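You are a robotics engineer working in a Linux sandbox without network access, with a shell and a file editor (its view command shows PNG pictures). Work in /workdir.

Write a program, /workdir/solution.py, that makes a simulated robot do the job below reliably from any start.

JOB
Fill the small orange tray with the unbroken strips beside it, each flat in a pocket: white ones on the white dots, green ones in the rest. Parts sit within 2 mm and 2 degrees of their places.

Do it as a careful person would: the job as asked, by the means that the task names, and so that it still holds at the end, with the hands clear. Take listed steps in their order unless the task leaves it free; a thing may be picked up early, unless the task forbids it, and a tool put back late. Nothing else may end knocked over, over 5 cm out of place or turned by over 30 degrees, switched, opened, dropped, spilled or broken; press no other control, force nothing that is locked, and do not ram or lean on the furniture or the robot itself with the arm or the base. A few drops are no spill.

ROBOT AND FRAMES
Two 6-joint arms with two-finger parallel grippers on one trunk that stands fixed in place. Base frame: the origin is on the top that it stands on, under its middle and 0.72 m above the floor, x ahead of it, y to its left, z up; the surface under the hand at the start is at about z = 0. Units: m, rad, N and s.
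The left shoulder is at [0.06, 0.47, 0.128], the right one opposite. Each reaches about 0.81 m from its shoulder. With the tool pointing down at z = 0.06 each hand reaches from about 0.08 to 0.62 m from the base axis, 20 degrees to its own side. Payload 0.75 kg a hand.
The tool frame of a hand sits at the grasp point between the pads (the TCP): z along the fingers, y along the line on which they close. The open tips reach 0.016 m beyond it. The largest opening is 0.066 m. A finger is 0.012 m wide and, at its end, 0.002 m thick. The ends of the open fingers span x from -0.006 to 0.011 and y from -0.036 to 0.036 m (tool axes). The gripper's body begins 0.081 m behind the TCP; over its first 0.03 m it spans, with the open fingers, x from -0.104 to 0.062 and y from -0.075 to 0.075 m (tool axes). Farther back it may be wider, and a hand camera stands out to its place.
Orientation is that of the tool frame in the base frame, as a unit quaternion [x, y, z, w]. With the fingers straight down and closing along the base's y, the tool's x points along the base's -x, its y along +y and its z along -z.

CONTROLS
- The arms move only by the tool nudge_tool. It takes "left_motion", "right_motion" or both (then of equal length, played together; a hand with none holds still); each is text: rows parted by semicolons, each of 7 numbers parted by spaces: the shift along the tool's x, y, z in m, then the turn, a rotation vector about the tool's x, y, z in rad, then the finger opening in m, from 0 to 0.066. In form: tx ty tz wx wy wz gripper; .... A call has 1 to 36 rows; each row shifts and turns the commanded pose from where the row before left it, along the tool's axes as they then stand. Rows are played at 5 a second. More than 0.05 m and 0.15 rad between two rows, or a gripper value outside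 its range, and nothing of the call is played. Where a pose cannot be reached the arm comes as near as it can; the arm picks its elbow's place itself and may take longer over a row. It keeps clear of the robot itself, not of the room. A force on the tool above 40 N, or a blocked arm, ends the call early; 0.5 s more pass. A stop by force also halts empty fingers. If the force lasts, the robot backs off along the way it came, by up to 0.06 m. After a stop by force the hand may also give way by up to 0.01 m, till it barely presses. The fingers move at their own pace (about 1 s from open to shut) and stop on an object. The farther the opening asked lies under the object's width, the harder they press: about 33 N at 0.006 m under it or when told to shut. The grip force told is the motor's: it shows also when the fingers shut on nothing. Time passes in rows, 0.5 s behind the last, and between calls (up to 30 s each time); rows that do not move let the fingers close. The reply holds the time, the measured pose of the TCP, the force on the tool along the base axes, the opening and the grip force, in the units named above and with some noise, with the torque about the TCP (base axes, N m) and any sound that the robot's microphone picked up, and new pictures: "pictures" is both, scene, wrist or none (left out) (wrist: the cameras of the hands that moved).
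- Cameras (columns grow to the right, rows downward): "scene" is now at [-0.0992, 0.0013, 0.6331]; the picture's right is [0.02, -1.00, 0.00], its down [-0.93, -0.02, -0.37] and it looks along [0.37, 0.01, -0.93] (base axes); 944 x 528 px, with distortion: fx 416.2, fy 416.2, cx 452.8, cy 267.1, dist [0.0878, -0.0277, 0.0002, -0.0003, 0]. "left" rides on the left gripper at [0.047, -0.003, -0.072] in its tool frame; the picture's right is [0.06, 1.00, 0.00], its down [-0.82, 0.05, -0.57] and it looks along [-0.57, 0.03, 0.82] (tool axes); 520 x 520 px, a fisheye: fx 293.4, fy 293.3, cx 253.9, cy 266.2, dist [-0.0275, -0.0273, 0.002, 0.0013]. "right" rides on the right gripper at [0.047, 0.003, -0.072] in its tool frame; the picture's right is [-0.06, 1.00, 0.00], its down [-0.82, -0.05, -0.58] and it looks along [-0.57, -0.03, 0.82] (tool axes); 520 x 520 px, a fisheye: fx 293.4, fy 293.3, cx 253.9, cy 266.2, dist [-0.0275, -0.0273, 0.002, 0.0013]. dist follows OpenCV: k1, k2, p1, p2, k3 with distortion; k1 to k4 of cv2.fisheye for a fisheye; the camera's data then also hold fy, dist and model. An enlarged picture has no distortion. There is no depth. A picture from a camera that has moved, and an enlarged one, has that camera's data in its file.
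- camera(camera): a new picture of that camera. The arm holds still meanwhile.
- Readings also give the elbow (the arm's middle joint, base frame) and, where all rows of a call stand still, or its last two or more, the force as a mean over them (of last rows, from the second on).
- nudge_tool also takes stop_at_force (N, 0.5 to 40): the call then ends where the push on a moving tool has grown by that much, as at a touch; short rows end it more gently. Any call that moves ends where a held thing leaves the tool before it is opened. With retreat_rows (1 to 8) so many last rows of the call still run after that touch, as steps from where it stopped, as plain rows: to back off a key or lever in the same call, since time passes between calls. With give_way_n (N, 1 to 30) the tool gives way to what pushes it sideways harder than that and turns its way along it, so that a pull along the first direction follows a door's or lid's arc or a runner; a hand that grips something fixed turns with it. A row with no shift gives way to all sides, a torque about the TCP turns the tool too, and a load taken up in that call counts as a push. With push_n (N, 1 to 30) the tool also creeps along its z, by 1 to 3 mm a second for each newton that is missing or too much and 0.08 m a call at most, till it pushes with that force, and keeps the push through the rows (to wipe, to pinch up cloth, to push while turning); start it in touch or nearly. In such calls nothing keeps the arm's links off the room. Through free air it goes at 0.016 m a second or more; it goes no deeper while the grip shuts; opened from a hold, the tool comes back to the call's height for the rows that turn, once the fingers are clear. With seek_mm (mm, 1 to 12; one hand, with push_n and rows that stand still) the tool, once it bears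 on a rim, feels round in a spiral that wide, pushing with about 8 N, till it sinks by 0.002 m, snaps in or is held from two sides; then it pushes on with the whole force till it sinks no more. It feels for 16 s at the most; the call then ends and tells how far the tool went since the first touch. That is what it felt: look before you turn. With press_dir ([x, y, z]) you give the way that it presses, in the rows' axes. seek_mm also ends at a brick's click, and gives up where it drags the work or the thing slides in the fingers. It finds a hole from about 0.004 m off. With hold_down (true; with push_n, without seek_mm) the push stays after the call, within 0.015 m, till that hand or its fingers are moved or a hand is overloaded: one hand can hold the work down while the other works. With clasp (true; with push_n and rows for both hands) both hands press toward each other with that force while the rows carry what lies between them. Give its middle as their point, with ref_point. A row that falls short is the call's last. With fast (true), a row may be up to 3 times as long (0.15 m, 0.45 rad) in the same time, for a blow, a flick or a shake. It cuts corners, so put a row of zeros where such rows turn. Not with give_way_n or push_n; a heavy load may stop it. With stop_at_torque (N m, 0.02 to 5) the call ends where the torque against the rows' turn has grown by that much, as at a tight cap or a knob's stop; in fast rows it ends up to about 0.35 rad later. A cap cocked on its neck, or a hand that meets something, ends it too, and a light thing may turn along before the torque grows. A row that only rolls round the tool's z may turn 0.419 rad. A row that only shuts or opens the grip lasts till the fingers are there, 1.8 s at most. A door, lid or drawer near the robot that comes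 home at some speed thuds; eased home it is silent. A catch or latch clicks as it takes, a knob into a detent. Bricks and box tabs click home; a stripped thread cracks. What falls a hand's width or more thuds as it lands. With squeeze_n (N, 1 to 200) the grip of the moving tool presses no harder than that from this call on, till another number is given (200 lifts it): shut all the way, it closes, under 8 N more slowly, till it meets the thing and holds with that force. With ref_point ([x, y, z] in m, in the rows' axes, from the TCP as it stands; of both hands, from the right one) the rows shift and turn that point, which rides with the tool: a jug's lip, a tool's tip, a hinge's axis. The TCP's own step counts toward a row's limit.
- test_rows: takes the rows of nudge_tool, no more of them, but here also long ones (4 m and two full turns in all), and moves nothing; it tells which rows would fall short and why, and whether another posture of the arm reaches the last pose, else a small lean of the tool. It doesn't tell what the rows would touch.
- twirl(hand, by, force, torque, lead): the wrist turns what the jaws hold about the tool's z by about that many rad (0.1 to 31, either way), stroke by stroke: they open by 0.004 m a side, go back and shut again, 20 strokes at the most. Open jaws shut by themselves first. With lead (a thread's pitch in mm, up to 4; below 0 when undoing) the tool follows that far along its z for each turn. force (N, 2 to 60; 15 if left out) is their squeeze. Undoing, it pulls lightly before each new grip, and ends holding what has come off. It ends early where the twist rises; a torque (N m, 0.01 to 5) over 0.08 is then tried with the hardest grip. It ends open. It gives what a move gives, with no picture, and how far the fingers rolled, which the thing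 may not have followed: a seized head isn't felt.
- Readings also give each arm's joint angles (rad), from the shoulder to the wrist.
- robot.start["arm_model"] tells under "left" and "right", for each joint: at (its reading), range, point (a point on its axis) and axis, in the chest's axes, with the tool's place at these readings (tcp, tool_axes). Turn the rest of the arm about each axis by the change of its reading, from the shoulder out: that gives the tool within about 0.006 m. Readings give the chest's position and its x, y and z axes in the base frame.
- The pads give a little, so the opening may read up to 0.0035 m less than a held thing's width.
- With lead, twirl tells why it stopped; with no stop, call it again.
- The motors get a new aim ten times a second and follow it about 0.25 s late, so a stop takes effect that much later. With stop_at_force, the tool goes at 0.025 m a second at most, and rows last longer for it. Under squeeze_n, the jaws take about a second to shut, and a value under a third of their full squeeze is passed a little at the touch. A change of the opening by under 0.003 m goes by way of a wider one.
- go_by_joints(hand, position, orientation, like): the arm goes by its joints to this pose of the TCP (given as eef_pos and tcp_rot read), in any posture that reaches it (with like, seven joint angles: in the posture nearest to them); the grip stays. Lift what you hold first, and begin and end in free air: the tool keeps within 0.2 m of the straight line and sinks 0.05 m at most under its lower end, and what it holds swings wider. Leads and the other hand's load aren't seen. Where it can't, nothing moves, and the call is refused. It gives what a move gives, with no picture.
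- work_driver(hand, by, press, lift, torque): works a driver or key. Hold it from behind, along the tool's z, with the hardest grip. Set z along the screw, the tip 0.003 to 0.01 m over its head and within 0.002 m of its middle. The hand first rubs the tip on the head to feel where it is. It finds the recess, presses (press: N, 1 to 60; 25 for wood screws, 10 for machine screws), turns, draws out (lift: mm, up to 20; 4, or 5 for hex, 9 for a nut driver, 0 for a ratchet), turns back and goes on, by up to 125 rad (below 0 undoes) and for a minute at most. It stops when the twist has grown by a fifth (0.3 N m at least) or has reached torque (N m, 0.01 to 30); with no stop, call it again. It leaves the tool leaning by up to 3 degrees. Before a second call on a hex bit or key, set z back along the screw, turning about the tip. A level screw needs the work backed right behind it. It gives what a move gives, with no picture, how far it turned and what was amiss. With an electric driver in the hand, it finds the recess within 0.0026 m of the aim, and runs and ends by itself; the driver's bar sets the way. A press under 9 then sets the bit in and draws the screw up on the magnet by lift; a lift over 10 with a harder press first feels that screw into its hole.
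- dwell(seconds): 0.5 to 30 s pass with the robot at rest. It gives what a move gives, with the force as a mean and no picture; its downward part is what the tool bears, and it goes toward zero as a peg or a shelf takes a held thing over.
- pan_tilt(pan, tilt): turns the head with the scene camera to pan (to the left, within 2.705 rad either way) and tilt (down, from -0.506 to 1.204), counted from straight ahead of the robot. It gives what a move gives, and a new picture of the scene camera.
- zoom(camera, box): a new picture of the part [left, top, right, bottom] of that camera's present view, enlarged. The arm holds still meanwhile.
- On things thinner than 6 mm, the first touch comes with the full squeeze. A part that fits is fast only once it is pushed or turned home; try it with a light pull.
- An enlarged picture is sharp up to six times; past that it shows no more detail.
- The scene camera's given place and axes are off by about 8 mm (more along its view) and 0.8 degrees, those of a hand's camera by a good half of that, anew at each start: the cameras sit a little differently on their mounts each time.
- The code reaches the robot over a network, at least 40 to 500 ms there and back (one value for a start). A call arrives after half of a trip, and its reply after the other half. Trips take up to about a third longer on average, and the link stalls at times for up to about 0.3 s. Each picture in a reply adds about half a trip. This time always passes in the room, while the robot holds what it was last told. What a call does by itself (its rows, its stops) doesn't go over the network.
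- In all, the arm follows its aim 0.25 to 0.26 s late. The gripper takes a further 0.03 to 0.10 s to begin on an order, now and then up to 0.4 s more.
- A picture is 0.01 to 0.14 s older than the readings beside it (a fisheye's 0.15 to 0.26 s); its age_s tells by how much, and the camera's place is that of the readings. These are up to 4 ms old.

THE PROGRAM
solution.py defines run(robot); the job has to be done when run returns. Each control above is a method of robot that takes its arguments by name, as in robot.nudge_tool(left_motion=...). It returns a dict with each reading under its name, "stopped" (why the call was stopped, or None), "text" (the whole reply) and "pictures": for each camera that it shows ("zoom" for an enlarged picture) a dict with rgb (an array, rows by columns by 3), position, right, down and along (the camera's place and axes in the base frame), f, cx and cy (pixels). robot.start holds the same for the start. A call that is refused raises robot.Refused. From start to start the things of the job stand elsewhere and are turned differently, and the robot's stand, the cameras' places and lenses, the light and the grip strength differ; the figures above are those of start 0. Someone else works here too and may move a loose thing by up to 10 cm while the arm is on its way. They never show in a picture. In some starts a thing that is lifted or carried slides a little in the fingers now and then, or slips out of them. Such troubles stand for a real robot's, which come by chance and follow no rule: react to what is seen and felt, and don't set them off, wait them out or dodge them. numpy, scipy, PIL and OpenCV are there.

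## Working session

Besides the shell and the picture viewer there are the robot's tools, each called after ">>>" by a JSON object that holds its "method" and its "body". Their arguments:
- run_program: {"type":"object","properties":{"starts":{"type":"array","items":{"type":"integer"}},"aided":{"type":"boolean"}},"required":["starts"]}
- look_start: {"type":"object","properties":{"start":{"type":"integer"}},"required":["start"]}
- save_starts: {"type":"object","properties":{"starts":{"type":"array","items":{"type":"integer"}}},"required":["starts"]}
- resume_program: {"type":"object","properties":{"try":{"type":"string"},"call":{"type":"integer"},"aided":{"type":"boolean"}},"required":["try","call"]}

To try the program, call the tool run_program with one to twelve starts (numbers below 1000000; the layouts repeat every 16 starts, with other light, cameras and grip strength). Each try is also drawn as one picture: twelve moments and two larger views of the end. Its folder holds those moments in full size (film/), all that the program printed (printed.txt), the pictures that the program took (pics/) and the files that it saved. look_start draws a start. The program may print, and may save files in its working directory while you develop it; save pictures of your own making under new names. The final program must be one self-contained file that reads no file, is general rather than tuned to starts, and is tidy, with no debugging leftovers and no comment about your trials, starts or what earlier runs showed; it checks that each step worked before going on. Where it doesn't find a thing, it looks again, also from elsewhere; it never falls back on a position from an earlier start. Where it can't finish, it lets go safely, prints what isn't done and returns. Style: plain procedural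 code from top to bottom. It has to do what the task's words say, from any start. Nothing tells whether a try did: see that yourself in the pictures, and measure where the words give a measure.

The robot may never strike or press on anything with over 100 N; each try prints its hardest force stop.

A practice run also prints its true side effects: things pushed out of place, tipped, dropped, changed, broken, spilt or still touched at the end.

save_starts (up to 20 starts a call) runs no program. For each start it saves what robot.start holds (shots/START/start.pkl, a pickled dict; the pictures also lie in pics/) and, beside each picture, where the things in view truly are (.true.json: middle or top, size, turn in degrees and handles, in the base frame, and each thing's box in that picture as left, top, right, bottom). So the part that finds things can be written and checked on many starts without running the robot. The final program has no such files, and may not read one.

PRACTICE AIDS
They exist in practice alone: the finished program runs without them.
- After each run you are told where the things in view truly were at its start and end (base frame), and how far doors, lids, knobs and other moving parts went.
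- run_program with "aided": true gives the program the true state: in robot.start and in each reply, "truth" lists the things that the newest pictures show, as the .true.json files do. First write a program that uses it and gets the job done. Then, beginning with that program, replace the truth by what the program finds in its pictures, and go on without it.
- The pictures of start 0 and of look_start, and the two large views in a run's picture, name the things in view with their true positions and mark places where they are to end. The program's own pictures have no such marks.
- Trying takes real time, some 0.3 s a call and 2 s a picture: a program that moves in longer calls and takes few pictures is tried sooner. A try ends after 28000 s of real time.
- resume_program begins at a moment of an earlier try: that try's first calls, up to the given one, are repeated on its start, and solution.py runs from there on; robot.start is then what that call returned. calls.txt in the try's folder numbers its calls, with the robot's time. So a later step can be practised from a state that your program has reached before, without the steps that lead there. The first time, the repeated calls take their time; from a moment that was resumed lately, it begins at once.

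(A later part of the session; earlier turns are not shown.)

>>> {"method": "run_program", "body": {"starts": [36,37,38,39,40,41,42,43,44,45,46,47]}}

```text
start 36: the program ran to its end; ended at 984 s after 443 calls; force stops 0; side effects: none; picture: runs/027_start36/film.png
truly, at the start (base frame, m): marble strip middle [0.127, 0.206, 0.004], turned -74.0 degrees; marble strip middle [0.274, 0.186, 0.004], turned -120.0 degrees; marble strip middle [0.237, -0.143, 0.004], turned 10.0 degrees; marble strip middle [0.24, -0.208, 0.004], turned -4.0 degrees; marble strip middle [0.174, -0.302, 0.004], turned 11.0 degrees; marble strip middle [0.233, -0.249, 0.004], turned -1.0 degrees; marble strip middle [0.008, -0.14, 0.004], turned -2.0 degrees; marble strip middle [0.06, 0.175, 0.004], turned -108.0 degrees; marble strip middle [0.065, 0.339, 0.004], turned -114.0 degrees; marble strip middle [0.009, 0.153, 0.004], turned -81.0 degrees; marble strip middle [0.25, 0.327, 0.004], turned -101.0 degrees; marble strip middle [0.13, -0.22, 0.004], turned 11.0 degrees; marble strip middle [0.078, -0.287, 0.004], turned 2.0 degrees; marble strip middle [0.041, -0.245, 0.004], turned -18.0 degrees; marble strip middle [0.224, 0.234, 0.004], turned -90.0 degrees; small pattern tray middle [0.165, 0.005, 0.004], turned -89.0 degrees
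truly, at the end (base frame, m): marble strip middle [0.221, 0.025, 0.01], turned 45.0 degrees; marble strip middle [0.197, 0.026, 0.01], turned -135.0 degrees; marble strip middle [0.174, 0.025, 0.01], turned -135.0 degrees; marble strip middle [0.15, 0.025, 0.01], turned -134.0 degrees; marble strip middle [0.162, -0.028, 0.01], turned -44.0 degrees; marble strip middle [0.115, -0.029, 0.01], turned -45.0 degrees; marble strip middle [0.138, 0.077, 0.01], turned -45.0 degrees; marble strip middle [0.209, 0.078, 0.01], turned 135.0 degrees; marble strip middle [0.185, 0.077, 0.01], turned -45.0 degrees; marble strip middle [0.114, 0.078, 0.01], turned -45.0 degrees; marble strip middle [0.161, 0.077, 0.01], turned 135.0 degrees; marble strip middle [0.139, -0.028, 0.01], turned -45.0 degrees; marble strip middle [0.209, -0.028, 0.01], turned -45.0 degrees; marble strip middle [0.186, -0.028, 0.01], turned 135.0 degrees; marble strip middle [0.126, 0.025, 0.01], turned 45.0 degrees; laid stone strip middle [0.424, 0.442, 0.008], turned 48.0 degrees
Looking again: something holds the hand back
All pockets are filled.

start 37: the program ran to its end; ended at 930 s after 495 calls; force stops 0; side effects: none; picture: runs/027_start37/film.png
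truly, at the start (base frame, m): marble strip middle [0.138, 0.184, 0.004], turned -108.0 degrees; marble strip middle [0.301, 0.178, 0.004], turned -70.0 degrees; marble strip middle [0.334, -0.077, 0.004], turned -18.0 degrees; marble strip middle [0.243, -0.173, 0.004], turned 7.0 degrees; marble strip middle [0.219, -0.296, 0.004], turned -13.0 degrees; marble strip middle [0.235, -0.222, 0.004], turned 2.0 degrees; marble strip middle [0.031, -0.141, 0.004], turned 14.0 degrees; marble strip middle [0.077, 0.17, 0.004], turned -91.0 degrees; marble strip middle [0.194, 0.206, 0.004], turned -115.0 degrees; marble strip middle [0.013, 0.116, 0.004], turned -83.0 degrees; marble strip middle [0.124, 0.304, 0.004], turned -73.0 degrees; marble strip middle [0.128, -0.25, 0.004], turned 4.0 degrees; marble strip middle [0.092, -0.304, 0.004], turned -27.0 degrees; marble strip middle [0.006, -0.187, 0.004], turned -2.0 degrees; marble strip middle [0.308, 0.29, 0.004], turned -86.0 degrees; laid stone strip middle [0.424, 0.442, 0.008], turned 48.0 degrees
truly, at the end (base frame, m): marble strip middle [0.125, 0.022, 0.01], turned 47.0 degrees; marble strip middle [0.183, 0.076, 0.01], turned 136.0 degrees; marble strip middle [0.162, -0.03, 0.01], turned -44.0 degrees; marble strip middle [0.148, 0.022, 0.01], turned 46.0 degrees; marble strip middle [0.114, -0.031, 0.01], turned -44.0 degrees; marble strip middle [0.172, 0.023, 0.01], turned 46.0 degrees; marble strip middle [0.185, -0.03, 0.01], turned -44.0 degrees; marble strip middle [0.22, 0.024, 0.01], turned 46.0 degrees; marble strip middle [0.196, 0.024, 0.01], turned 46.0 degrees; marble strip middle [0.111, 0.074, 0.01], turned -44.0 degrees; marble strip middle [0.159, 0.076, 0.01], turned 136.0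 degrees; marble strip middle [0.138, -0.031, 0.01], turned -43.0 degrees; marble strip middle [0.209, -0.029, 0.01], turned -44.0 degrees; marble strip middle [0.135, 0.074, 0.01], turned -44.0 degrees; marble strip middle [0.206, 0.077, 0.01], turned 136.0 degrees; laid stone strip middle [0.424, 0.442, 0.008], turned 48.0 degrees
All pockets are filled.

start 38: the program ran to its end; ended at 936 s after 423 calls; force stops 0; side effects: none; picture: runs/027_start38/film.png
truly, at the start (base frame, m): marble strip middle [0.13, 0.2, 0.004], turned -102.0 degrees; marble strip middle [0.173, 0.191, 0.004], turned -89.0 degrees; marble strip middle [0.337, -0.098, 0.004], turned -28.0 degrees; marble strip middle [0.23, -0.177, 0.004], turned 21.0 degrees; marble strip middle [0.125, -0.28, 0.004], turned 21.0 degrees; marble strip middle [0.222, -0.247, 0.004], turned -7.0 degrees; marble strip middle [0.0, -0.131, 0.004], turned 10.0 degrees; marble strip middle [0.071, 0.163, 0.004], turned -86.0 degrees; marble strip middle [-0.03, 0.167, 0.004], turned -90.0 degrees; marble strip middle [0.019, 0.117, 0.004], turned -88.0 degrees; marble strip middle [0.264, 0.274, 0.004], turned -70.0 degrees; marble strip middle [0.116, -0.184, 0.004], turned 1.0 degrees; marble strip middle [0.011, -0.271, 0.004], turned -23.0 degrees; marble strip middle [-0.001, -0.201, 0.004], turned 19.0 degrees; marble strip middle [0.19, 0.296, 0.004], turned -61.0 degrees; small pattern tray middle [0.165, 0.005, 0.004], turned -89.0 degrees
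truly, at the end (base frame, m): marble strip middle [0.163, 0.068, 0.01], turned 135.0 degrees; marble strip middle [0.198, 0.017, 0.01], turned 46.0 degrees; marble strip middle [0.164, -0.037, 0.01], turned -44.0 degrees; marble strip middle [0.151, 0.016, 0.01], turned 46.0 degrees; marble strip middle [0.117, -0.038, 0.01], turned -44.0 degrees; marble strip middle [0.175, 0.017, 0.01], turned 46.0 degrees; marble strip middle [0.138, 0.069, 0.01], turned 136.0 degrees; marble strip middle [0.21, 0.069, 0.01], turned 136.0 degrees; marble strip middle [0.187, 0.069, 0.01], turned -44.0 degrees; marble strip middle [0.115, 0.068, 0.01], turned 136.0 degrees; marble strip middle [0.128, 0.015, 0.01], turned 46.0 degrees; marble strip middle [0.14, -0.038, 0.01], turned -44.0 degrees; marble strip middle [0.211, -0.037, 0.01], turned 136.0 degrees; marble strip middle [0.188, -0.037, 0.01], turned -44.0 degrees; marble strip middle [0.223, 0.017, 0.01], turned 46.0 degrees; laid stone strip middle [0.424, 0.442, 0.008], turned 48.0 degrees
All pockets are filled.

start 39: the program ran to its end; ended at 921 s after 381 calls; force stops 0; side effects: none; picture: runs/027_start39/film.png
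truly, at the start (base frame, m): marble strip middle [0.136, 0.174, 0.004], turned -74.0 degrees; marble strip middle [0.256, 0.19, 0.004], turned -108.0 degrees; marble strip middle [0.245, -0.134, 0.004], turned 4.0 degrees; marble strip middle [0.33, -0.074, 0.004], turned 14.0 degrees; marble strip middle [0.13, -0.298, 0.004], turned -2.0 degrees; marble strip middle [0.36, -0.144, 0.004], turned -25.0 degrees; marble strip middle [-0.001, -0.168, 0.004], turned -1.0 degrees; marble strip middle [-0.022, 0.151, 0.004], turned -85.0 degrees; marble strip middle [0.058, 0.225, 0.004], turned -72.0 degrees; marble strip middle [0.014, 0.187, 0.004], turned -84.0 degrees; marble strip middle [0.12, 0.332, 0.004], turned -51.0 degrees; marble strip middle [0.22, -0.192, 0.004], turned 1.0 degrees; marble strip middle [0.002, -0.244, 0.004], turned 10.0 degrees; marble strip middle [0.107, -0.225, 0.004], turned 11.0 degrees; marble strip middle [0.212, 0.327, 0.004], turned -88.0 degrees; laid stone strip middle [0.435, 0.232, 0.008], turned 48.0 degrees
truly, at the end (base frame, m): marble strip middle [0.126, 0.015, 0.01], turned 46.0 degrees; marble strip middle [0.198, 0.018, 0.01], turned -134.0 degrees; marble strip middle [0.174, 0.018, 0.01], turned -134.0 degrees; marble strip middle [0.187, -0.036, 0.01], turned 136.0 degrees; marble strip middle [0.116, -0.037, 0.01], turned -44.0 degrees; marble strip middle [0.163, -0.036, 0.01], turned 136.0 degrees; marble strip middle [0.137, 0.069, 0.01], turned -44.0 degrees; marble strip middle [0.113, 0.068, 0.01], turned -44.0 degrees; marble strip middle [0.185, 0.07, 0.01], turned 136.0 degrees; marble strip middle [0.161, 0.069, 0.01], turned 136.0 degrees; marble strip middle [0.209, 0.07, 0.01], turned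 136.0 degrees; marble strip middle [0.15, 0.017, 0.01], turned 46.0 degrees; marble strip middle [0.21, -0.036, 0.01], turned 136.0 degrees; marble strip middle [0.139, -0.037, 0.01], turned -44.0 degrees; marble strip middle [0.221, 0.018, 0.01], turned 46.0 degrees; laid stone strip middle [0.424, 0.442, 0.008], turned 48.0 degrees
All pockets are filled.

start 40: the program ran to its end; ended at 839 s after 414 calls; force stops 0; side effects: none; picture: runs/027_start40/film.png
truly, at the start (base frame, m): marble strip middle [0.122, 0.177, 0.004], turned -89.0 degrees; marble strip middle [0.227, 0.166, 0.004], turned -85.0 degrees; marble strip middle [0.263, -0.132, 0.004], turned 14.0 degrees; marble strip middle [0.247, -0.183, 0.004], turned -7.0 degrees; marble strip middle [0.135, -0.294, 0.004], turned -7.0 degrees; marble strip middle [0.238, -0.234, 0.004], turned -4.0 degrees; marble strip middle [0.007, -0.119, 0.004], turned -33.0 degrees; marble strip middle [0.165, 0.198, 0.004], turned -85.0 degrees; marble strip middle [-0.023, 0.3, 0.004], turned -90.0 degrees; marble strip middle [0.086, 0.278, 0.004], turned -80.0 degrees; marble strip middle [0.127, 0.269, 0.004], turned -90.0 degrees; marble strip middle [0.111, -0.194, 0.004], turned 5.0 degrees; marble strip middle [0.093, -0.247, 0.004], turned 10.0 degrees; marble strip middle [0.023, -0.184, 0.004], turned -16.0 degrees; marble strip middle [0.082, 0.188, 0.004], turned -104.0 degrees; laid stone strip middle [0.435, 0.232, 0.008], turned 48.0 degrees
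truly, at the end (base frame, m): marble strip middle [0.222, 0.022, 0.01], turned -132.0 degrees; marble strip middle [0.184, 0.072, 0.01], turned 137.0 degrees; marble strip middle [0.118, -0.037, 0.01], turned -42.0 degrees; marble strip middle [0.151, 0.018, 0.01], turned 48.0 degrees; marble strip middle [0.166, -0.034, 0.01], turned -42.0 degrees; marble strip middle [0.175, 0.019, 0.01], turned 48.0 degrees; marble strip middle [0.189, -0.034, 0.01], turned -42.0 degrees; marble strip middle [0.127, 0.016, 0.01], turned 48.0 degrees; marble strip middle [0.137, 0.07, 0.01], turned 138.0 degrees; marble strip middle [0.113, 0.068, 0.01], turned 138.0 degrees; marble strip middle [0.208, 0.073, 0.01], turned 137.0 degrees; marble strip middle [0.198, 0.021, 0.01], turned 48.0 degrees; marble strip middle [0.213, -0.032, 0.01], turned -42.0 degrees; marble strip middle [0.142, -0.036, 0.01], turned 137.0 degrees; marble strip middle [0.16, 0.071, 0.01], turned 137.0 degrees; laid stone strip middle [0.424, 0.442, 0.008], turned 48.0 degrees
Looking again: the strip doesn't lie flat in its pocket
All pockets are filled.

start 41: the program ran to its end; ended at 826 s after 396 calls; force stops 0; side effects: none; picture: runs/027_start41/film.png
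truly, at the start (base frame, m): marble strip middle [0.019, 0.1, 0.004], turned -80.0 degrees; marble strip middle [0.109, 0.194, 0.004], turned -82.0 degrees; marble strip middle [0.233, -0.151, 0.004], turned -28.0 degrees; marble strip middle [0.35, -0.081, 0.004], turned -13.0 degrees; marble strip middle [0.144, -0.269, 0.004], turned 4.0 degrees; marble strip middle [0.239, -0.215, 0.004], turned 13.0 degrees; marble strip middle [0.008, -0.117, 0.004], turned -7.0 degrees; marble strip middle [0.179, 0.185, 0.004], turned -121.0 degrees; marble strip middle [0.073, 0.344, 0.004], turned -82.0 degrees; marble strip middle [0.038, 0.191, 0.004], turned -79.0 degrees; marble strip middle [0.239, 0.316, 0.004], turned -60.0 degrees; marble strip middle [0.128, -0.195, 0.004], turned -18.0 degrees; marble strip middle [0.014, -0.275, 0.004], turned 16.0 degrees; marble strip middle [0.035, -0.202, 0.004], turned -17.0 degrees; marble strip middle [0.165, 0.269, 0.004], turned -58.0 degrees; small pattern tray middle [0.165, 0.005, 0.004], turned -89.0 degrees
truly, at the end (base frame, m): marble strip middle [0.113, 0.073, 0.01], turned 137.0 degrees; marble strip middle [0.198, 0.022, 0.01], turned 46.0 degrees; marble strip middle [0.116, -0.033, 0.01], turned -43.0 degrees; marble strip middle [0.14, -0.033, 0.01], turned -43.0 degrees; marble strip middle [0.164, -0.032, 0.01], turned -43.0 degrees; marble strip middle [0.174, 0.022, 0.01], turned 47.0 degrees; marble strip middle [0.137, 0.073, 0.01], turned -44.0 degrees; marble strip middle [0.126, 0.02, 0.01], turned 47.0 degrees; marble strip middle [0.185, 0.074, 0.01], turned 136.0 degrees; marble strip middle [0.161, 0.074, 0.01], turned 136.0 degrees; marble strip middle [0.209, 0.075, 0.01], turned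 136.0 degrees; marble strip middle [0.15, 0.021, 0.01], turned -133.0 degrees; marble strip middle [0.211, -0.031, 0.01], turned -43.0 degrees; marble strip middle [0.187, -0.031, 0.01], turned -44.0 degrees; marble strip middle [0.221, 0.023, 0.01], turned 46.0 degrees; laid stone strip middle [0.424, 0.442, 0.008], turned 48.0 degrees
All pockets are filled.

start 42: the program ran to its end; ended at 1064 s after 489 calls; force stops 0; side effects: none; picture: runs/027_start42/film.png
truly, at the start (base frame, m): marble strip middle [0.118, 0.196, 0.004], turned -73.0 degrees; marble strip middle [0.288, 0.184, 0.004], turned -62.0 degrees; marble strip middle [0.361, -0.043, 0.004], turned -6.0 degrees; marble strip middle [0.308, -0.139, 0.004], turned -25.0 degrees; marble strip middle [0.143, -0.28, 0.004], turned 9.0 degrees; marble strip middle [0.203, -0.154, 0.004], turned -24.0 degrees; marble strip middle [0.028, -0.145, 0.004], turned -13.0 degrees; marble strip middle [0.167, 0.165, 0.004], turned -89.0 degrees; marble strip middle [0.054, 0.231, 0.004], turned -90.0 degrees; marble strip middle [0.014, 0.161, 0.004], turned -85.0 degrees; marble strip middle [0.231, 0.324, 0.004], turned -93.0 degrees; marble strip middle [0.17, -0.221, 0.004], turned -14.0 degrees; marble strip middle [0.134, -0.331, 0.004], turned -23.0 degrees; marble strip middle [0.042, -0.239, 0.004], turned 34.0 degrees; marble strip middle [0.201, 0.22, 0.004], turned -88.0 degrees; small pattern tray middle [0.165, 0.005, 0.004], turned -89.0 degrees
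truly, at the end (base frame, m): marble strip middle [0.21, 0.066, 0.01], turned 134.0 degrees; marble strip middle [0.185, 0.067, 0.01], turned 134.0 degrees; marble strip middle [0.161, -0.038, 0.01], turned 135.0 degrees; marble strip middle [0.137, -0.039, 0.01], turned 134.0 degrees; marble strip middle [0.114, -0.038, 0.01], turned -45.0 degrees; marble strip middle [0.173, 0.015, 0.01], turned 45.0 degrees; marble strip middle [0.138, 0.066, 0.01], turned -45.0 degrees; marble strip middle [0.221, 0.014, 0.01], turned 45.0 degrees; marble strip middle [0.197, 0.014, 0.01], turned 45.0 degrees; marble strip middle [0.114, 0.067, 0.01], turned 135.0 degrees; marble strip middle [0.161, 0.067, 0.01], turned 134.0 degrees; marble strip middle [0.149, 0.015, 0.01], turned 45.0 degrees; marble strip middle [0.208, -0.039, 0.01], turned 135.0 degrees; marble strip middle [0.185, -0.039, 0.01], turned -45.0 degrees; marble strip middle [0.126, 0.014, 0.01], turned 45.0 degrees; laid stone strip middle [0.424, 0.442, 0.008], turned 48.0 degrees
All pockets are filled.

start 43: the program ran to its end; ended at 866 s after 415 calls; force stops 0; side effects: none; picture: runs/027_start43/film.png
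truly, at the start (base frame, m): marble strip middle [0.122, 0.179, 0.004], turned -84.0 degrees; marble strip middle [0.233, 0.17, 0.004], turned -79.0 degrees; marble strip middle [0.269, -0.163, 0.004], turned 1.0 degrees; marble strip middle [0.225, -0.21, 0.004], turned -11.0 degrees; marble strip middle [0.17, -0.303, 0.004], turned 9.0 degrees; marble strip middle [0.205, -0.26, 0.004], turned -8.0 degrees; marble strip middle [0.029, -0.148, 0.004], turned 9.0 degrees; marble strip middle [0.159, 0.21, 0.004], turned -93.0 degrees; marble strip middle [0.054, 0.296, 0.004], turned -95.0 degrees; marble strip middle [0.004, 0.194, 0.004], turned -118.0 degrees; marble strip middle [0.262, 0.275, 0.004], turned -95.0 degrees; marble strip middle [0.12, -0.21, 0.004], turned 11.0 degrees; marble strip middle [0.035, -0.274, 0.004], turned -15.0 degrees; marble strip middle [0.013, -0.2, 0.004], turned 8.0 degrees; marble strip middle [0.216, 0.274, 0.004], turned -84.0 degrees; laid stone strip middle [0.424, 0.442, 0.008], turned 48.0 degrees
truly, at the end (base frame, m): marble strip middle [0.211, 0.073, 0.01], turned 137.0 degrees; marble strip middle [0.202, 0.021, 0.01], turned -133.0 degrees; marble strip middle [0.178, 0.02, 0.01], turned 48.0 degrees; marble strip middle [0.154, 0.019, 0.01], turned 48.0 degrees; marble strip middle [0.168, -0.034, 0.01], turned -43.0 degrees; marble strip middle [0.121, -0.036, 0.01], turned -42.0 degrees; marble strip middle [0.192, -0.033, 0.01], turned -43.0 degrees; marble strip middle [0.13, 0.018, 0.01], turned 48.0 degrees; marble strip middle [0.187, 0.072, 0.01], turned 137.0 degrees; marble strip middle [0.116, 0.07, 0.01], turned 138.0 degrees; marble strip middle [0.163, 0.072, 0.01], turned 138.0 degrees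; marble strip middle [0.144, -0.035, 0.01], turned -43.0 degrees; marble strip middle [0.215, -0.032, 0.01], turned 137.0 degrees; marble strip middle [0.139, 0.071, 0.01], turned 137.0 degrees; marble strip middle [0.225, 0.022, 0.01], turned 47.0 degrees; laid stone strip middle [0.424, 0.442, 0.008], turned 48.0 degrees
Looking again: the strip isn't where it was
All pockets are filled.

start 44: the program ran to its end; ended at 811 s after 409 calls; force stops 0; side effects: none; picture: runs/027_start44/film.png
truly, at the start (base frame, m): marble strip middle [0.109, 0.205, 0.004], turned -88.0 degrees; marble strip middle [0.253, 0.189, 0.004], turned -112.0 degrees; marble strip middle [0.353, -0.051, 0.004], turned 6.0 degrees; marble strip middle [0.216, -0.158, 0.004], turned 11.0 degrees; marble strip middle [0.127, -0.253, 0.004], turned 6.0 degrees; marble strip middle [0.213, -0.301, 0.004], turned -6.0 degrees; marble strip middle [0.036, -0.141, 0.004], turned -2.0 degrees; marble strip middle [0.142, 0.173, 0.004], turned -90.0 degrees; marble strip middle [0.092, 0.347, 0.004], turned -84.0 degrees; marble strip middle [0.062, 0.187, 0.004], turned -87.0 degrees; marble strip middle [0.18, 0.184, 0.004], turned -85.0 degrees; marble strip middle [0.193, -0.21, 0.004], turned 0.0 degrees; marble strip middle [0.01, -0.254, 0.004], turned 3.0 degrees; marble strip middle [0.093, -0.184, 0.004], turned -5.0 degrees; marble strip middle [0.199, 0.274, 0.004], turned -108.0 degrees; small pattern tray middle [0.165, 0.005, 0.004], turned -89.0 degrees
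truly, at the end (base frame, m): marble strip middle [0.212, 0.072, 0.01], turned 135.0 degrees; marble strip middle [0.2, 0.019, 0.01], turned -135.0 degrees; marble strip middle [0.165, -0.035, 0.01], turned 135.0 degrees; marble strip middle [0.153, 0.018, 0.01], turned 46.0 degrees; marble strip middle [0.118, -0.035, 0.01], turned -44.0 degrees; marble strip middle [0.177, 0.019, 0.01], turned 46.0 degrees; marble strip middle [0.14, 0.071, 0.01], turned -45.0 degrees; marble strip middle [0.117, 0.071, 0.01], turned 135.0 degrees; marble strip middle [0.188, 0.071, 0.01], turned 135.0 degrees; marble strip middle [0.165, 0.071, 0.01], turned 135.0 degrees; marble strip middle [0.129, 0.018, 0.01], turned 46.0 degrees; marble strip middle [0.141, -0.035, 0.01], turned -45.0 degrees; marble strip middle [0.213, -0.035, 0.01], turned 135.0 degrees; marble strip middle [0.189, -0.034, 0.01], turned -44.0 degrees; marble strip middle [0.224, 0.019, 0.01], turned 45.0 degrees; laid stone strip middle [0.424, 0.442, 0.008], turned 48.0 degrees
All pockets are filled.

start 45: the program ran to its end; ended at 861 s after 409 calls; force stops 0; side effects: none; picture: runs/027_start45/film.png
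truly, at the start (base frame, m): marble strip middle [0.244, 0.209, 0.004], turned -69.0 degrees; marble strip middle [0.178, 0.176, 0.004], turned -82.0 degrees; marble strip middle [0.3, -0.144, 0.004], turned -30.0 degrees; marble strip middle [0.208, -0.145, 0.004], turned 11.0 degrees; marble strip middle [0.098, -0.292, 0.004], turned 10.0 degrees; marble strip middle [0.215, -0.263, 0.004], turned 24.0 degrees; marble strip middle [0.0, -0.142, 0.004], turned -1.0 degrees; marble strip middle [0.082, 0.166, 0.004], turned -105.0 degrees; marble strip middle [0.089, 0.329, 0.004], turned -88.0 degrees; marble strip middle [0.028, 0.094, 0.004], turned -90.0 degrees; marble strip middle [0.018, 0.233, 0.004], turned -97.0 degrees; marble strip middle [0.124, -0.201, 0.004], turned 13.0 degrees; marble strip middle [0.052, -0.243, 0.004], turned -4.0 degrees; marble strip middle [-0.004, -0.192, 0.004], turned -9.0 degrees; marble strip middle [0.209, 0.336, 0.004], turned -99.0 degrees; small pattern tray middle [0.165, 0.005, 0.004], turned -89.0 degrees
truly, at the end (base frame, m): marble strip middle [0.128, 0.019, 0.01], turned 46.0 degrees; marble strip middle [0.186, 0.074, 0.01], turned 136.0 degrees; marble strip middle [0.118, -0.034, 0.01], turned 136.0 degrees; marble strip middle [0.152, 0.02, 0.01], turned -133.0 degrees; marble strip middle [0.165, -0.033, 0.01], turned -44.0 degrees; marble strip middle [0.175, 0.021, 0.01], turned 46.0 degrees; marble strip middle [0.139, 0.072, 0.01], turned -44.0 degrees; marble strip middle [0.223, 0.022, 0.01], turned 46.0 degrees; marble strip middle [0.199, 0.022, 0.01], turned 46.0 degrees; marble strip middle [0.115, 0.072, 0.01], turned 136.0 degrees; marble strip middle [0.162, 0.073, 0.01], turned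 136.0 degrees; marble strip middle [0.141, -0.033, 0.01], turned -44.0 degrees; marble strip middle [0.212, -0.032, 0.01], turned 136.0 degrees; marble strip middle [0.188, -0.032, 0.01], turned 136.0 degrees; marble strip middle [0.21, 0.074, 0.01], turned 136.0 degrees; laid stone strip middle [0.424, 0.442, 0.008], turned 48.0 degrees
All pockets are filled.

start 46: the program ran to its end; ended at 1101 s after 650 calls; force stops 0; side effects: none; picture: runs/027_start46/film.png
truly, at the start (base frame, m): marble strip middle [0.121, 0.182, 0.004], turned -77.0 degrees; marble strip middle [0.277, 0.203, 0.004], turned -101.0 degrees; marble strip middle [0.331, -0.022, 0.004], turned -3.0 degrees; marble strip middle [0.342, -0.127, 0.004], turned -36.0 degrees; marble strip middle [0.219, -0.22, 0.004], turned -3.0 degrees; marble strip middle [0.16, -0.295, 0.004], turned -23.0 degrees; marble strip middle [0.007, -0.139, 0.004], turned -10.0 degrees; marble strip middle [-0.021, 0.123, 0.004], turned -87.0 degrees; marble strip middle [-0.029, 0.277, 0.004], turned -85.0 degrees; marble strip middle [0.008, 0.211, 0.004], turned -91.0 degrees; marble strip middle [0.217, 0.201, 0.004], turned -104.0 degrees; marble strip middle [0.129, -0.238, 0.004], turned 5.0 degrees; marble strip middle [0.059, -0.32, 0.004], turned -1.0 degrees; marble strip middle [0.015, -0.2, 0.004], turned 17.0 degrees; marble strip middle [0.262, 0.329, 0.004], turned -90.0 degrees; small pattern tray middle [0.165, 0.005, 0.004], turned -89.0 degrees
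truly, at the end (base frame, m): marble strip middle [0.222, 0.019, 0.01], turned 48.0 degrees; marble strip middle [0.185, 0.069, 0.01], turned 137.0 degrees; marble strip middle [0.165, -0.037, 0.01], turned 138.0 degrees; marble strip middle [0.198, 0.017, 0.01], turned 48.0 degrees; marble strip middle [0.175, 0.016, 0.01], turned 48.0 degrees; marble strip middle [0.118, -0.039, 0.01], turned -42.0 degrees; marble strip middle [0.189, -0.036, 0.01], turned 138.0 degrees; marble strip middle [0.208, 0.071, 0.01], turned -43.0 degrees; marble strip middle [0.137, 0.067, 0.01], turned 137.0 degrees; marble strip middle [0.213, -0.035, 0.01], turned -42.0 degrees; marble strip middle [0.128, 0.014, 0.01], turned 48.0 degrees; marble strip middle [0.151, 0.016, 0.01], turned 48.0 degrees; marble strip middle [0.059, -0.32, 0.004], turned -1.0 degrees; marble strip middle [0.142, -0.038, 0.01], turned -42.0 degrees; marble strip middle [0.16, 0.069, 0.01], turned 137.0 degrees; laid stone strip middle [0.424, 0.442, 0.008], turned 48.0 degrees
Looking again: no green strip is within reach
Looking again: no green strip is within reach
Looking again: no green strip is within reach
Looking again: no green strip is within reach
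Looking again: no green strip is within reach
Looking again: no green strip is within reach
Looking again: no green strip is within reach
Not done: 1 pockets are still empty.

start 47: the program ran to its end; ended at 1078 s after 452 calls; force stops 0; side effects: none; picture: runs/027_start47/film.png
truly, at the start (base frame, m): marble strip middle [0.119, 0.208, 0.004], turned -67.0 degrees; marble strip middle [0.216, 0.229, 0.004], turned -97.0 degrees; marble strip middle [0.251, -0.133, 0.004], turned -1.0 degrees; marble strip middle [0.234, -0.216, 0.004], turned -4.0 degrees; marble strip middle [0.176, -0.301, 0.004], turned -18.0 degrees; marble strip middle [0.231, -0.253, 0.004], turned -7.0 degrees; marble strip middle [0.037, -0.144, 0.004], turned -18.0 degrees; marble strip middle [-0.024, 0.146, 0.004], turned -101.0 degrees; marble strip middle [0.06, 0.212, 0.004], turned -68.0 degrees; marble strip middle [0.014, 0.19, 0.004], turned -94.0 degrees; marble strip middle [0.111, 0.33, 0.004], turned -98.0 degrees; marble strip middle [0.14, -0.214, 0.004], turned 19.0 degrees; marble strip middle [0.031, -0.254, 0.004], turned 15.0 degrees; marble strip middle [-0.001, -0.189, 0.004], turned 3.0 degrees; marble strip middle [0.163, 0.295, 0.004], turned -63.0 degrees; small pattern tray middle [0.165, 0.005, 0.004], turned -89.0 degrees
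truly, at the end (base frame, m): marble strip middle [0.126, 0.011, 0.01], turned 45.0 degrees; marble strip middle [0.197, 0.012, 0.01], turned 45.0 degrees; marble strip middle [0.115, -0.042, 0.01], turned -45.0 degrees; marble strip middle [0.15, 0.011, 0.01], turned -135.0 degrees; marble strip middle [0.162, -0.042, 0.01], turned -45.0 degrees; marble strip middle [0.174, 0.012, 0.01], turned 45.0 degrees; marble strip middle [0.186, -0.042, 0.01], turned 135.0 degrees; marble strip middle [0.162, 0.064, 0.01], turned 135.0 degrees; marble strip middle [0.186, 0.064, 0.01], turned 135.0 degrees; marble strip middle [0.21, 0.064, 0.01], turned 135.0 degrees; marble strip middle [0.114, 0.064, 0.01], turned 135.0 degrees; marble strip middle [0.138, -0.042, 0.01], turned 135.0 degrees; marble strip middle [0.209, -0.042, 0.01], turned -45.0 degrees; marble strip middle [0.138, 0.064, 0.01], turned -45.0 degrees; marble strip middle [0.221, 0.012, 0.01], turned 45.0 degrees; laid stone strip middle [0.424, 0.442, 0.008], turned 48.0 degrees
Looking again: the strip isn't where it was
All pockets are filled.
```

```bash
cd /workdir/runs; grep -E "pick|TROUBLE|survey|offset|put down" 027_start46/out.txt | cut -c1-260 | head -50; for s in 018_start14 020_start30 019_start30 016_start14; do echo $s; grep -E "pick right" $s/out.txt | grep -E "\[ *[56][0-9]\.?[0-9]? +-3[12]" | cut -c1-200; done
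```

```text
[5 6s] survey [168.1   8.   29.4] 0 laid gwgwggwgwggwgwg [('w', 348.0, -122.0, 1.0), ('w', 278.0, 210.0, 1.0), ('w', 136.0, -236.0, 1.0), ('w', 22.0, -200.0, 1.0), ('w', 12.0, -138.0, 1.0), ('w', -30.0, 280.0, 1.0), ('g', 218.0, 206.0, 1.0), ('g', 166.0, -294.
[6 6s] pick left green [  218.1   206.      8.  -1780.2] cost 0.03 lay [29.   0.  -3.3  0.  -0.   0. ] 0.012
[10 23s] offset [ 10.8  -5.4   1.4 -41.9  -0.8 -39.5]
[12 27s] offset [ 11.6  -4.9   3.6 -40.8  -4.5 -42.3]
[33 74s] pick right white [ 136.1 -236.     8.   104.7] cost 0.12 lay [29.   0.  -3.3  0.  -0.   0. ] 0.012
[38 92s] offset [ 40.5  27.4 -44.9 -79.5 -16.2 -14.8]
[40 96s] offset [ 41.7  24.7 -39.4 -79.5 -19.2 -13.6]
[68 152s] pick right green [ 224.1 -218.     8.   -52.4] cost 0.05 lay [29.   0.  -3.3  0.  -0.   0. ] 0.012
[89 199s] pick right white [ 348.1 -122.     8.  -576. ] cost 0.17 lay [29.   0.  -3.3  0.  -0.   0. ] 0.012
[112 251s] pick left green [  122.1   186.      8.  -1309. ] cost 0.1 lay [29.   0.  -3.3  0.  -0.   0. ] 0.012
[136 310s] pick right green [ 166.1 -294.     8.  -418.9] cost 0.14 lay [29.   0.  -3.3  0.  -0.   0. ] 0.012
[158 362s] pick right white [  22.1 -200.     8.   314.2] cost 0.22 lay [29.   0.  -3.3  0.  -0.   0. ] 0.012
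[179 408s] pick right green [ 334.1  -16.     8.  3089.2] cost 0.41 lay [29.   0.  -3.3  0.  -0.   0. ] 0.012
[203 468s] pick right white [  12.1 -138.     8.  2984.5] cost 0.24 lay [29.   0.  -3.3  0.  -0.   0. ] 0.012
[232 526s] pick left green [  262.1   334.      8.  -1570.8] cost 2.17 shift [29.   0.  -3.3  0.  -0.   0. ] 0.012
[242 555s] put down [ 335.    30.     8.     0.     0.  3141.6] False
[253 588s] survey [170.7  16.   61. ] 9 laid gwgwggwgwggwgwg [('w', 278.0, 210.0, 1.0), ('w', -30.0, 280.0, 1.0), ('g', 338.0, 32.0, 1.0), ('g', 66.0, -320.0, 1.0), ('g', 8.0, 214.0, 1.0), ('g', -20.0, 124.0, 1.0)]
[261 588s] pick left green [    8.1   214.      8.  -1570.8] cost 2.22 shift [29.   0.  -3.3  0.  -0.   0. ] 0.012
[270 618s] put down [ 320.   -75.     8.     0.     0.  1570.8] False
[280 657s] survey [170.7  16.   61. ] 9 laid gwgwggwgwggwgwg [('w', 278.0, 210.0, 1.0), ('w', -30.0, 280.0, 1.0), ('g', 338.0, 32.0, 1.0), ('g', 322.0, -76.0, 1.0), ('g', -20.0, 124.0, 1.0), ('g', 64.0, -320.0, 0.99)]
[281 657s] pick right green [ 322.1  -76.     8.  1570.8] cost 0.16 lay [29.   0.  -3.3  0.  -0.   0. ] 0.012
[307 719s] pick left green [ -19.9  124.     8.  1623.2] cost 0.31 lay [29.   0.  -3.3  0.  -0.   0. ] 0.012
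[331 781s] pick left white [  278.1   210.      8.  -1727.9] cost 0.08 lay [29.   0.  -3.3  0.  -0.   0. ] 0.012
[351 829s] pick left green [ 338.1   32.     8.  3141.6] cost 0.27 lay [29.   0.  -3.3  0.  -0.   0. ] 0.012
[371 874s] pick left white [  -29.9   280.      8.  -1413.7] cost 0.28 lay [29.   0.  -3.3  0.  -0.   0. ] 0.012
[426 929s] TROUBLE no green strip is within reach
[431 958s] survey [169.8  18.9  58.4] 14 laid gwgwggwgwggwgwg [('g', 66.0, -320.0, 1.0)]
[465 958s] TROUBLE no green strip is within reach
[468 982s] survey [169.8  18.9  58.5] 14 laid gwgwggwgwggwgwg [('g', 66.0, -320.0, 1.0)]
[502 982s] TROUBLE no green strip is within reach
[505 1006s] survey [169.8  18.9  58.4] 14 laid gwgwggwgwggwgwg [('g', 66.0, -320.0, 1.0)]
[539 1006s] TROUBLE no green strip is within reach
[542 1030s] survey [169.8  18.9  58.4] 14 laid gwgwggwgwggwgwg [('g', 66.0, -320.0, 1.0)]
[576 1030s] TROUBLE no green strip is within reach
[579 1054s] survey [169.8  18.9  58.4] 14 laid gwgwggwgwggwgwg [('g', 66.0, -320.0, 1.0)]
[613 1054s] TROUBLE no green strip is within reach
[616 1078s] survey [169.8  18.9  58.4] 14 laid gwgwggwgwggwgwg [('g', 66.0, -320.0, 1.0)]
[650 1078s] TROUBLE no green strip is within reach
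018_start14
[94 106s] pick right green [  55.7 -314.3    8.   -52.4] cost 2.16 False [  29.     0.    -3.3 -180.    31.8    0. ] 0.012
[119 122s] pick right green [  55.7 -314.3    8.  3089.2] cost 4.96 False [ 29.    0.   -3.3 180.   77.5  -0. ] 0.005
[144 156s] pick right green [  55.7 -314.3    8.   -52.4] cost 5.16 False [  29.     0.    -3.3 -180.    31.8    0. ] 0.012
[165 172s] pick right green [  55.7 -314.3    8.  3089.2] cost 5.23 False [-24.    0.   -3.3 149.6 -11.1  -0. ] 0.005
[208 220s] pick right green [  55.7 -318.3    8.  3089.2] cost 8.24 False [-24.    0.   -3.3 149.5 -11.6  -0. ] 0.005
020_start30
[476 837s] pick right green [  57.7 -326.4    8.     0. ] cost 5.64 shift [ 29.    0.   -3.3 -80.   30.    0. ] 0.005
019_start30
[584 1062s] pick right green [  55.7 -326.4    8.     0. ] cost 5.64 shift [ 29.    0.   -3.3 -80.   28.    0. ] 0.005
016_start14
```

```bash
cd /workdir/runs; for s in 36 40 43 47; do echo "#### $s"; grep -B14 -A1 TROUBLE 027_start$s/out.txt | cut -c1-200 | head -18;  grep -A60 TROUBLE 027_start$s/out.txt | grep -E "survey|pick" | cut -c1-420 | head -2; done
```

```text
#### 36
[71 153s]    settle [-0.3  0.1  0.9]
[72 155s]    settle [ 0.7 -1.   1. ]
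[73 156s]    settle [-0.4  0.6  0.2]
[74 157s]    free pitch [-0.5 15.8]
[74 157s]    strip 2 0.001 [100. 100. 100. 100.] [ 0.   0.4 -0.8  0.   0.3 -1.7]
[74 157s]   grip miss [-0.2  0.  -0.8]
[76 160s]   gap 0.0134
[79 168s]    free pitch [0.1 6.5]
[79 168s]    strip 2 0.001 [ 84.1  81.8 100.  100. ] [ 0.1 -0.2 -0.  -0.   0.1  5.2]
[79 168s]    tray 406 [406, 406] [-0.5 -2.  -1.2  0.1 -0.9 -2.2]
[79 168s]   corner [-2.1 -1.7 20.7 -4.2] tilt [151.2 129.5 -34.6] grip [29.5  0.1 -2.   0.  -3.1 -5.2]
[80 170s]    settle [-1.1  1.  -1.7]
[81 172s]    settle [ 0.1 -0.  -2.1]
[82 173s]    settle [-0.9  0.5 -2. ]
[82 173s] TROUBLE something holds the hand back
[85 182s] square 0.8868120312690735
[87 182s] survey [167.9  18.6   5.3] 2 laid gwgwggwgwggwgwg [('w', 279.0, 192.0, 1.0), ('w', 131.0, -214.0, 1.0), ('w', 41.0, -238.0, 1.0), ('w', 9.0, -134.0, 1.0), ('g', 131.0, 212.0, 1.0), ('g', 63.0, 182.0, 1.0), ('g', 11.0, 160.0, 1.0), ('g', 255.0, 332.0, 1.0), ('g', 77.0, -282.0, 1.0), ('g', 235.0, -246.0, 0.99), ('w', 69.0, 344.0, 0.93), ('g', 175.0, -296.0, 0.93), ('g', 281.0, -358.0, 0.59)]
[100 215s] survey [167.9  18.6   5.3] 2 laid gwgwggwgwggwgwg [('w', 279.0, 192.0, 1.0), ('w', 131.0, -214.0, 1.0), ('w', 41.0, -238.0, 1.0), ('w', 9.0, -134.0, 1.0), ('g', 255.0, 332.0, 1.0), ('g', 213.0, -198.0, 1.0), ('g', 63.0, 182.0, 1.0), ('g', 11.0, 162.0, 1.0), ('g', 131.0, 212.0, 1.0), ('g', 77.0, -282.0, 1.0), ('g', 235.0, -246.0, 0.99), ('g', 175.0, -296.0, 0.96), ('w', 69.0, 344.0, 0.94)]
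#### 40
[120 242s]    tray 160 [160] [ 0.   0.1  0.2 -1.1 -0.3 -1.2]
[120 242s]   corner [-0.5  0.2 -0.9 -1.9] tilt [159.5 132.  -29.1] grip [29.1 -0.1 -3.1 -0.  -3.4 -4. ]
[122 245s]    free pitch [ 0. -3.]
[122 245s]    strip 2 0.001 [ 79.5  75.  100.  100. ] [ 0.   0.   0.   0.  -0.  -1.3]
[122 245s]    tray 163 [163] [-0.9  1.5  0.2  0.9  2.  11.2]
[122 245s]   corner [ 0.4  0.3  0.2 -1. ] tilt [156.4 132.1 -18.2] grip [29.1 -0.  -3.2 -0.1 -3.3 -2.7]
[124 249s]    free pitch [0.9 6.7]
[124 249s]    strip 2 0.001 [ 81.8  81.8 100.  100. ] [-0.5 -0.   0.8  0.   0.1  3.5]
[124 249s]    tray 148 [148] [-0.1  0.6  0.1  1.   2.3  1.2]
[124 249s]   corner [-0.6  0.2  0.6  0.4] tilt [ 5.5 -4.3  3. ] grip [29.6 -0.1 -4.  -0.1 -3.4 -6.2]
[128 255s]    tray 203 [203] [ 0.1 -0.1 -0.3 -0.  -1.4 -0.5]
[128 255s]    free pitch [ 1.3 54.7]
[128 255s]    strip 2 0.001 [ 97.7  95.5 100.  100. ] [-0.8 -0.3  0.7  0.   0.2 -5.2]
[128 255s]   laid 4 green [-0.8 -0.3  0.7  5.2]
[128 255s] TROUBLE the strip doesn't lie flat in its pocket
[130 262s] square 0.742469847202301
[134 264s] survey [171.2  15.   43.6] 4 laid gwgwggwgwggwgwg [('w', 25.0, -186.0, 1.0), ('w', 9.0, -120.0, 1.0), ('w', -17.0, 302.0, 1.0), ('g', 226.0, 18.0, 1.0), ('g', 91.0, 278.0, 1.0), ('g', 265.0, -136.0, 0.99), ('g', 135.0, -298.0, 0.99), ('g', 85.0, 188.0, 0.99), ('g', 93.0, -250.0, 0.99), ('g', 133.0, 268.0, 0.99), ('w', 231.0, 164.0, 0.98)]
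[135 264s] pick left green [226.3  18.   16.5 837.8] cost -11.79 shift [29.   0.  -3.3  0.  -0.   0. ] 0.012
#### 43
[332 654s]    strip 2 0.001 [ 79.5  95.5 100.  100. ] [ 0.7 -0.1 -0.4 -0.  -0.1 -2.7]
[332 654s]   laid 12 green [ 0.7  0.1 -0.4 -2.7]
[332 654s] === pocket 13 1
[333 654s] pick right white [    9.6  -200.1     8.  -2984.5] cost 2.24 shift [29.   0.  -3.3  0.  -0.   0. ] 0.012
[338 678s]   near [(array([  -2. ,    2. , 3089.2]), 0.0144, 1.0)]
[338 678s]    free pitch [-0.9 24.9]
[338 678s]    strip 2 0.001 [100.   88.6 100.  100. ] [ 0.1 -0.1 -1.   0.   0.1 32.4]
[340 682s]    settle [-0.6  1.1  0.1]
[341 683s]    free pitch None
[341 683s]    strip 2 0.001 [90.9 77.3  8.3  0. ] None
[341 683s]    strip 1 0.001 [90.9 77.3  8.3] None
[341 683s]    strip 1 0.001 [90.9 79.5  0. ] None
[341 683s]    strip 1 0.001 [90.9 77.3  8.3] None
[341 683s]    strip 1 0.1 [97.7 81.8  8.3] None
[341 683s] TROUBLE the strip isn't where it was
[345 697s] square 0.8900601863861084
[347 697s] survey [168.9  18.7  47.4] 13 laid gwgwggwgwggwgwg [('w', 12.0, -198.0, 1.0), ('g', 4.0, 196.0, 1.0)]
[348 697s] pick right white [  11.6 -198.1    8.   157.1] cost 2.24 shift [29.   0.  -3.3  0.  -0.   0. ] 0.012
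#### 47
[30 68s]    tray 310 [310] [ 1.   1.5  0.4 -0.9  3.5 -1.9]
[30 68s]   corner [-0.7  0.1  0.7  0.8] tilt [  3.8 -10.7   9.2] grip [28.9  0.1 -3.5 -0.1 42.   1.4]
[34 74s]    tray 383 [383] [ 0.  -0.2 -0.1 -0.8 -1.2 -0.5]
[34 74s]    free pitch [ 0.8 43.7]
[34 74s]    strip 2 0.001 [100.   84.1 100.  100. ] [-0.2  0.   0.1  0.   0.1 -5. ]
[34 74s]   laid 0 green [-0.2  0.   0.1  5. ]
[34 74s] === pocket 1 1
[35 74s] pick right white [ 244.4 -215.3    8.   -52.4] cost 0.05 lay [29.   0.  -3.3  0.  -0.   0. ] 0.012
[38 87s] fingers 0.9333333333333333 [  46.5   -0.7  -69.5 -464.  -501.2 1583.3]
[40 92s]    tray 529 [529, 523] [ -0.3   6.4  -3.5  11.7 -62.8   1.4]
[40 92s] offset [-41.2  12.2 -26.3  56.   46.8 -49.3]
[42 95s]    tray 488 [488, 488] [-0.   1.1  0.2 -4.   0.5 -1.8]
[42 95s] offset [-42.4   5.9 -14.9  56.7  37.7 -52.6]
[44 101s]   near []
[44 101s] TROUBLE the strip isn't where it was
[46 108s] square 0.9222560524940491
[48 108s] survey [173.    8.9  17.2] 1 laid gwgwggwgwggwgwg [('w', 244.0, -215.0, 1.0), ('w', 224.0, 235.0, 1.0), ('w', 148.0, -213.0, 1.0), ('w', 66.0, 215.0, 1.0), ('w', 46.0, -143.0, 1.0), ('w', 8.0, -187.0, 1.0), ('g', 260.0, -131.0, 1.0), ('g', 240.0, -251.0, 1.0), ('g', 168.0, 299.0, 1.0), ('g', 40.0, -253.0, 1.0), ('g', 20.0, 193.0, 1.0), ('g', -18.0, 149.0, 1.0), ('g', 116.0, 333.0, 1.0), ('g', 184.0, -299.0,
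[49 108s] pick right white [ 244.4 -215.3    8.  3089.2] cost 0.08 lay [29.   0.  -3.3  0.  -0.   0. ] 0.012
```

```bash
cd /workdir/runs; cat ../dev/p0_dev.py; sed -n '395,400p' 027_start46/calls.txt | cut -c1-600; grep -c REPLY 027_start46/out.txt; cat ../dev/lib.py | head -40; cat ../dev/e9.py
```

```text
import pickle as _pk, time as _tm
MOST_TROUBLES = 7
_OUT = open('out.txt', 'w', buffering=1)
_LOG = open('log.pkl', 'wb')
np.set_printoptions(precision=1, suppress=True, linewidth=200)
_N = [0, 0.0]
def log(*a, skip=False):
    if not skip: print(f'[{_N[0]} {_N[1]:.0f}s]', *a, file=_OUT)
def keep(tag, **kw):
    if 'pic' in kw:
        p = kw['pic'] = {k: v for k, v in kw['pic'].items() if k != 'rgb'}
        if 'clear' in p: p['clear'] = cv2.imencode('.png', p['clear'])[1]
    _pk.dump((tag, _N[0], kw), _LOG); _LOG.flush()
class Spy:
    def __init__(s, r): s.r = r; s.start = r.start; s.Refused = r.Refused; s.k = 0
    def __getattr__(s, name):
        def call(**kw):
            reply = getattr(s.r, name)(**kw)
            _N[0] += 1; _N[1] = reply.get('time_s', _N[1]); s.last = reply
            for cam, p in reply.get('pictures', {}).items(): p['serial'] = s.k; s.k += 1
            odd = [l[:150] for l in reply['text'].split('\n') if not l.startswith(('left_', 'right_', 'time_s', 'chest', 'head', 'taken', 'every row', 'stops so far', 'stops so')) and 'joints allow' not in l and 'of its own' not in l]
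            if (odd or reply['stopped']) and name != 'test_rows': log('  REPLY', name, reply['stopped'], odd)
            return reply
        return call
395 930.7 s test_rows
396 931.1 s test_rows
397 931.6 s test_rows
398 932.0 s test_rows
399 932.5 s test_rows
400 933.0 s test_rows
0
import sys, pickle, numpy as np, cv2
def load_code(*parts):
    g={}
    exec('\n'.join(open(f'/workdir/dev/{p}.py').read() for p in parts), g)
    g['log']=lambda *a,**k: None; g['keep']=lambda *a,**k: None
    return g
def records(run):
    out=[]
    with open(f'/workdir/runs/{run}/log.pkl','rb') as f:
        while True:
            try: out.append(pickle.load(f))
            except Exception: break
    return out
def sheet(imgs, cols, path):
    h=max(i.shape[0] for i in imgs); w=max(i.shape[1] for i in imgs)
    rows=(len(imgs)+cols-1)//cols
    S=np.zeros((rows*h,cols*w,3),np.uint8)
    for k,i in enumerate(imgs): S[k//cols*h:k//cols*h+i.shape[0],k%cols*w:k%cols*w+i.shape[1]]=i
    cv2.imwrite(path,S[...,::-1])
np.set_printoptions(precision=1, suppress=True, linewidth=200)
import glob, os
def recs(run):
    """records with their pictures loaded from pics/"""
    files=sorted((f for f in glob.glob(f'/workdir/runs/{run}/pics/*.png') if not os.path.basename(f).startswith('000_')), key=lambda f:int(os.path.basename(f).split('_')[0]))
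    R=records(run)
    for t,n,d in R:
        p=d.get('pic')
        if p is not None:
            p['file']=files[p['serial']] if p['serial']<len(files) else None
            if p['file']: p['rgb']=cv2.imread(p['file'])[...,::-1].copy()
            if 'clear' in p: p['clear']=cv2.imdecode(p['clear'],0)
    return R
from lib import *
R=recs(sys.argv[1]); a,b=int(sys.argv[2]),int(sys.argv[3]); imgs=[]; seen=set()
for t,n,d in R:
    if a<=n<=b and 'pic' in d and n not in seen and t!='survey':
        seen.add(n); im=cv2.resize(d['pic']['rgb'],(480,480),interpolation=cv2.INTER_AREA); cv2.putText(im,str(n),(3,14),0,0.5,(0,255,255),1); imgs.append(im)
sheet(imgs,4,'v.png')
```

```bash
cd /workdir/dev; cat t_reach.py | head -50; cat awk_run.py | head -60; cat probe.py | head -60
```

```text
from lib import *
globals().update(load_code('p1_base','p2_see','p2_tray','p3_move','p4_job'))
np.set_printoptions(precision=2)
st=pickle.load(open('/workdir/shots/12/start.pkl','rb'))
arms={h:new_arm(st,h) for h in ('left','right')}
print(arms['left']['range'].T); print(arms['left']['points']); print(arms['left']['axes']); print(arms['left']['at'])
for x,y,a in [(0.105,0.341,-101),(0.093,-0.304,-27),(0.134,-0.331,-23),(0.092,0.347,-84),(0.059,-0.32,-1),(0.069,0.327,-102),(0.118,0.325,-109)]:
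    arm=arms['left' if y>0 else 'right']; print(x,y,a,'dist',round(distance(arm,moved(x,y)),3))
    for turn,along in product((0,np.pi),(0.029,-0.024)):
        T=moved(x,y,HEIGHT,rz=np.radians(a)+turn)@grip_at(along)
        print('   ',round(turn),along,inverse(arm,T),in_range(arm,T),round(distance(arm,T),3))


def run(robot):
    robot = Spy(robot)
    job = {"arms": [new_arm(robot.start, hand) for hand in ("left", "right")], "laid": {}, "tried": [], "troubles": 0}
    for k in range(9):
        try:
            clear_hands(robot, job)
            survey(robot, job)
            if k == 0:
                for arm in job["arms"]: take_turn(robot, job, arm)
            job["loose"] = [s for s in job["loose"] if distance(nearer_arm(job, s["pose"]), s["pose"]) < 0.18 + 0.03 * (k > 0) * (s["pose"][1, 3] < 0) or norm(s["pose"][:2, 3]) < 0.125]
            if not job["loose"]: break
            log("=== pocket", k, 0)
            strip = job["loose"][0]; layer = nearer_arm(job, strip["pose"]); job["loose"] = [strip]
            choice = choose_pick(robot, job, layer, strip["colour"])
            if choice is None:
                rake_out(robot, job, layer, strip)
                continue
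            arm, strip, grip, plain = choice
            pick(robot, job, arm, strip, grip)
            rise(robot, arm)
            put_down(robot, arm, free_spot(robot, job, arm, layer))
        except (RuntimeError, robot.Refused) as trouble:
            log("TROUBLE", trouble)


def run(robot):
    arm = new_arm(robot.start, "left")
    other = new_arm(robot.start, "right")
    park(robot, other); jump(robot, arm, station(arm, DOWN))
    why = {}
    for rel in (0, 45, 90, 135, -90):
        for tilt in (0.0, 0.15, 0.3):
            line = ''
            for r in (0.10, 0.11, 0.12, 0.13, 0.14, 0.15, 0.16, 0.17, 0.18, 0.2):
                b = -1.3
                P = moved(0.06 + r * np.cos(b), 0.47 + r * np.sin(b), 0.005, rz=b)
                T = P @ moved(ry=tilt) @ moved(rz=np.radians(rel)) @ DOWN @ inv(TIP)
                way = [inverse(arm, moved(z=h) @ T) for h in (0.03, 0.0)]
                turn = np.linspace(inverse(arm, station(arm, tool_pose(arm))), inverse(arm, station(arm, T)), 4)
                text = robot.test_rows(**rows_through(arm, [*turn, *way]))["text"]
                ok = "every row is in reach" in text
                line += ' %d:%s%.2f' % (r * 100 + 0.5, '+' if ok else '-', way[1][2])
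                if not ok: why[rel, tilt] = text
            print(rel, tilt, line)
    for k in list(why)[::4]: print(k, why[k][:500])
```

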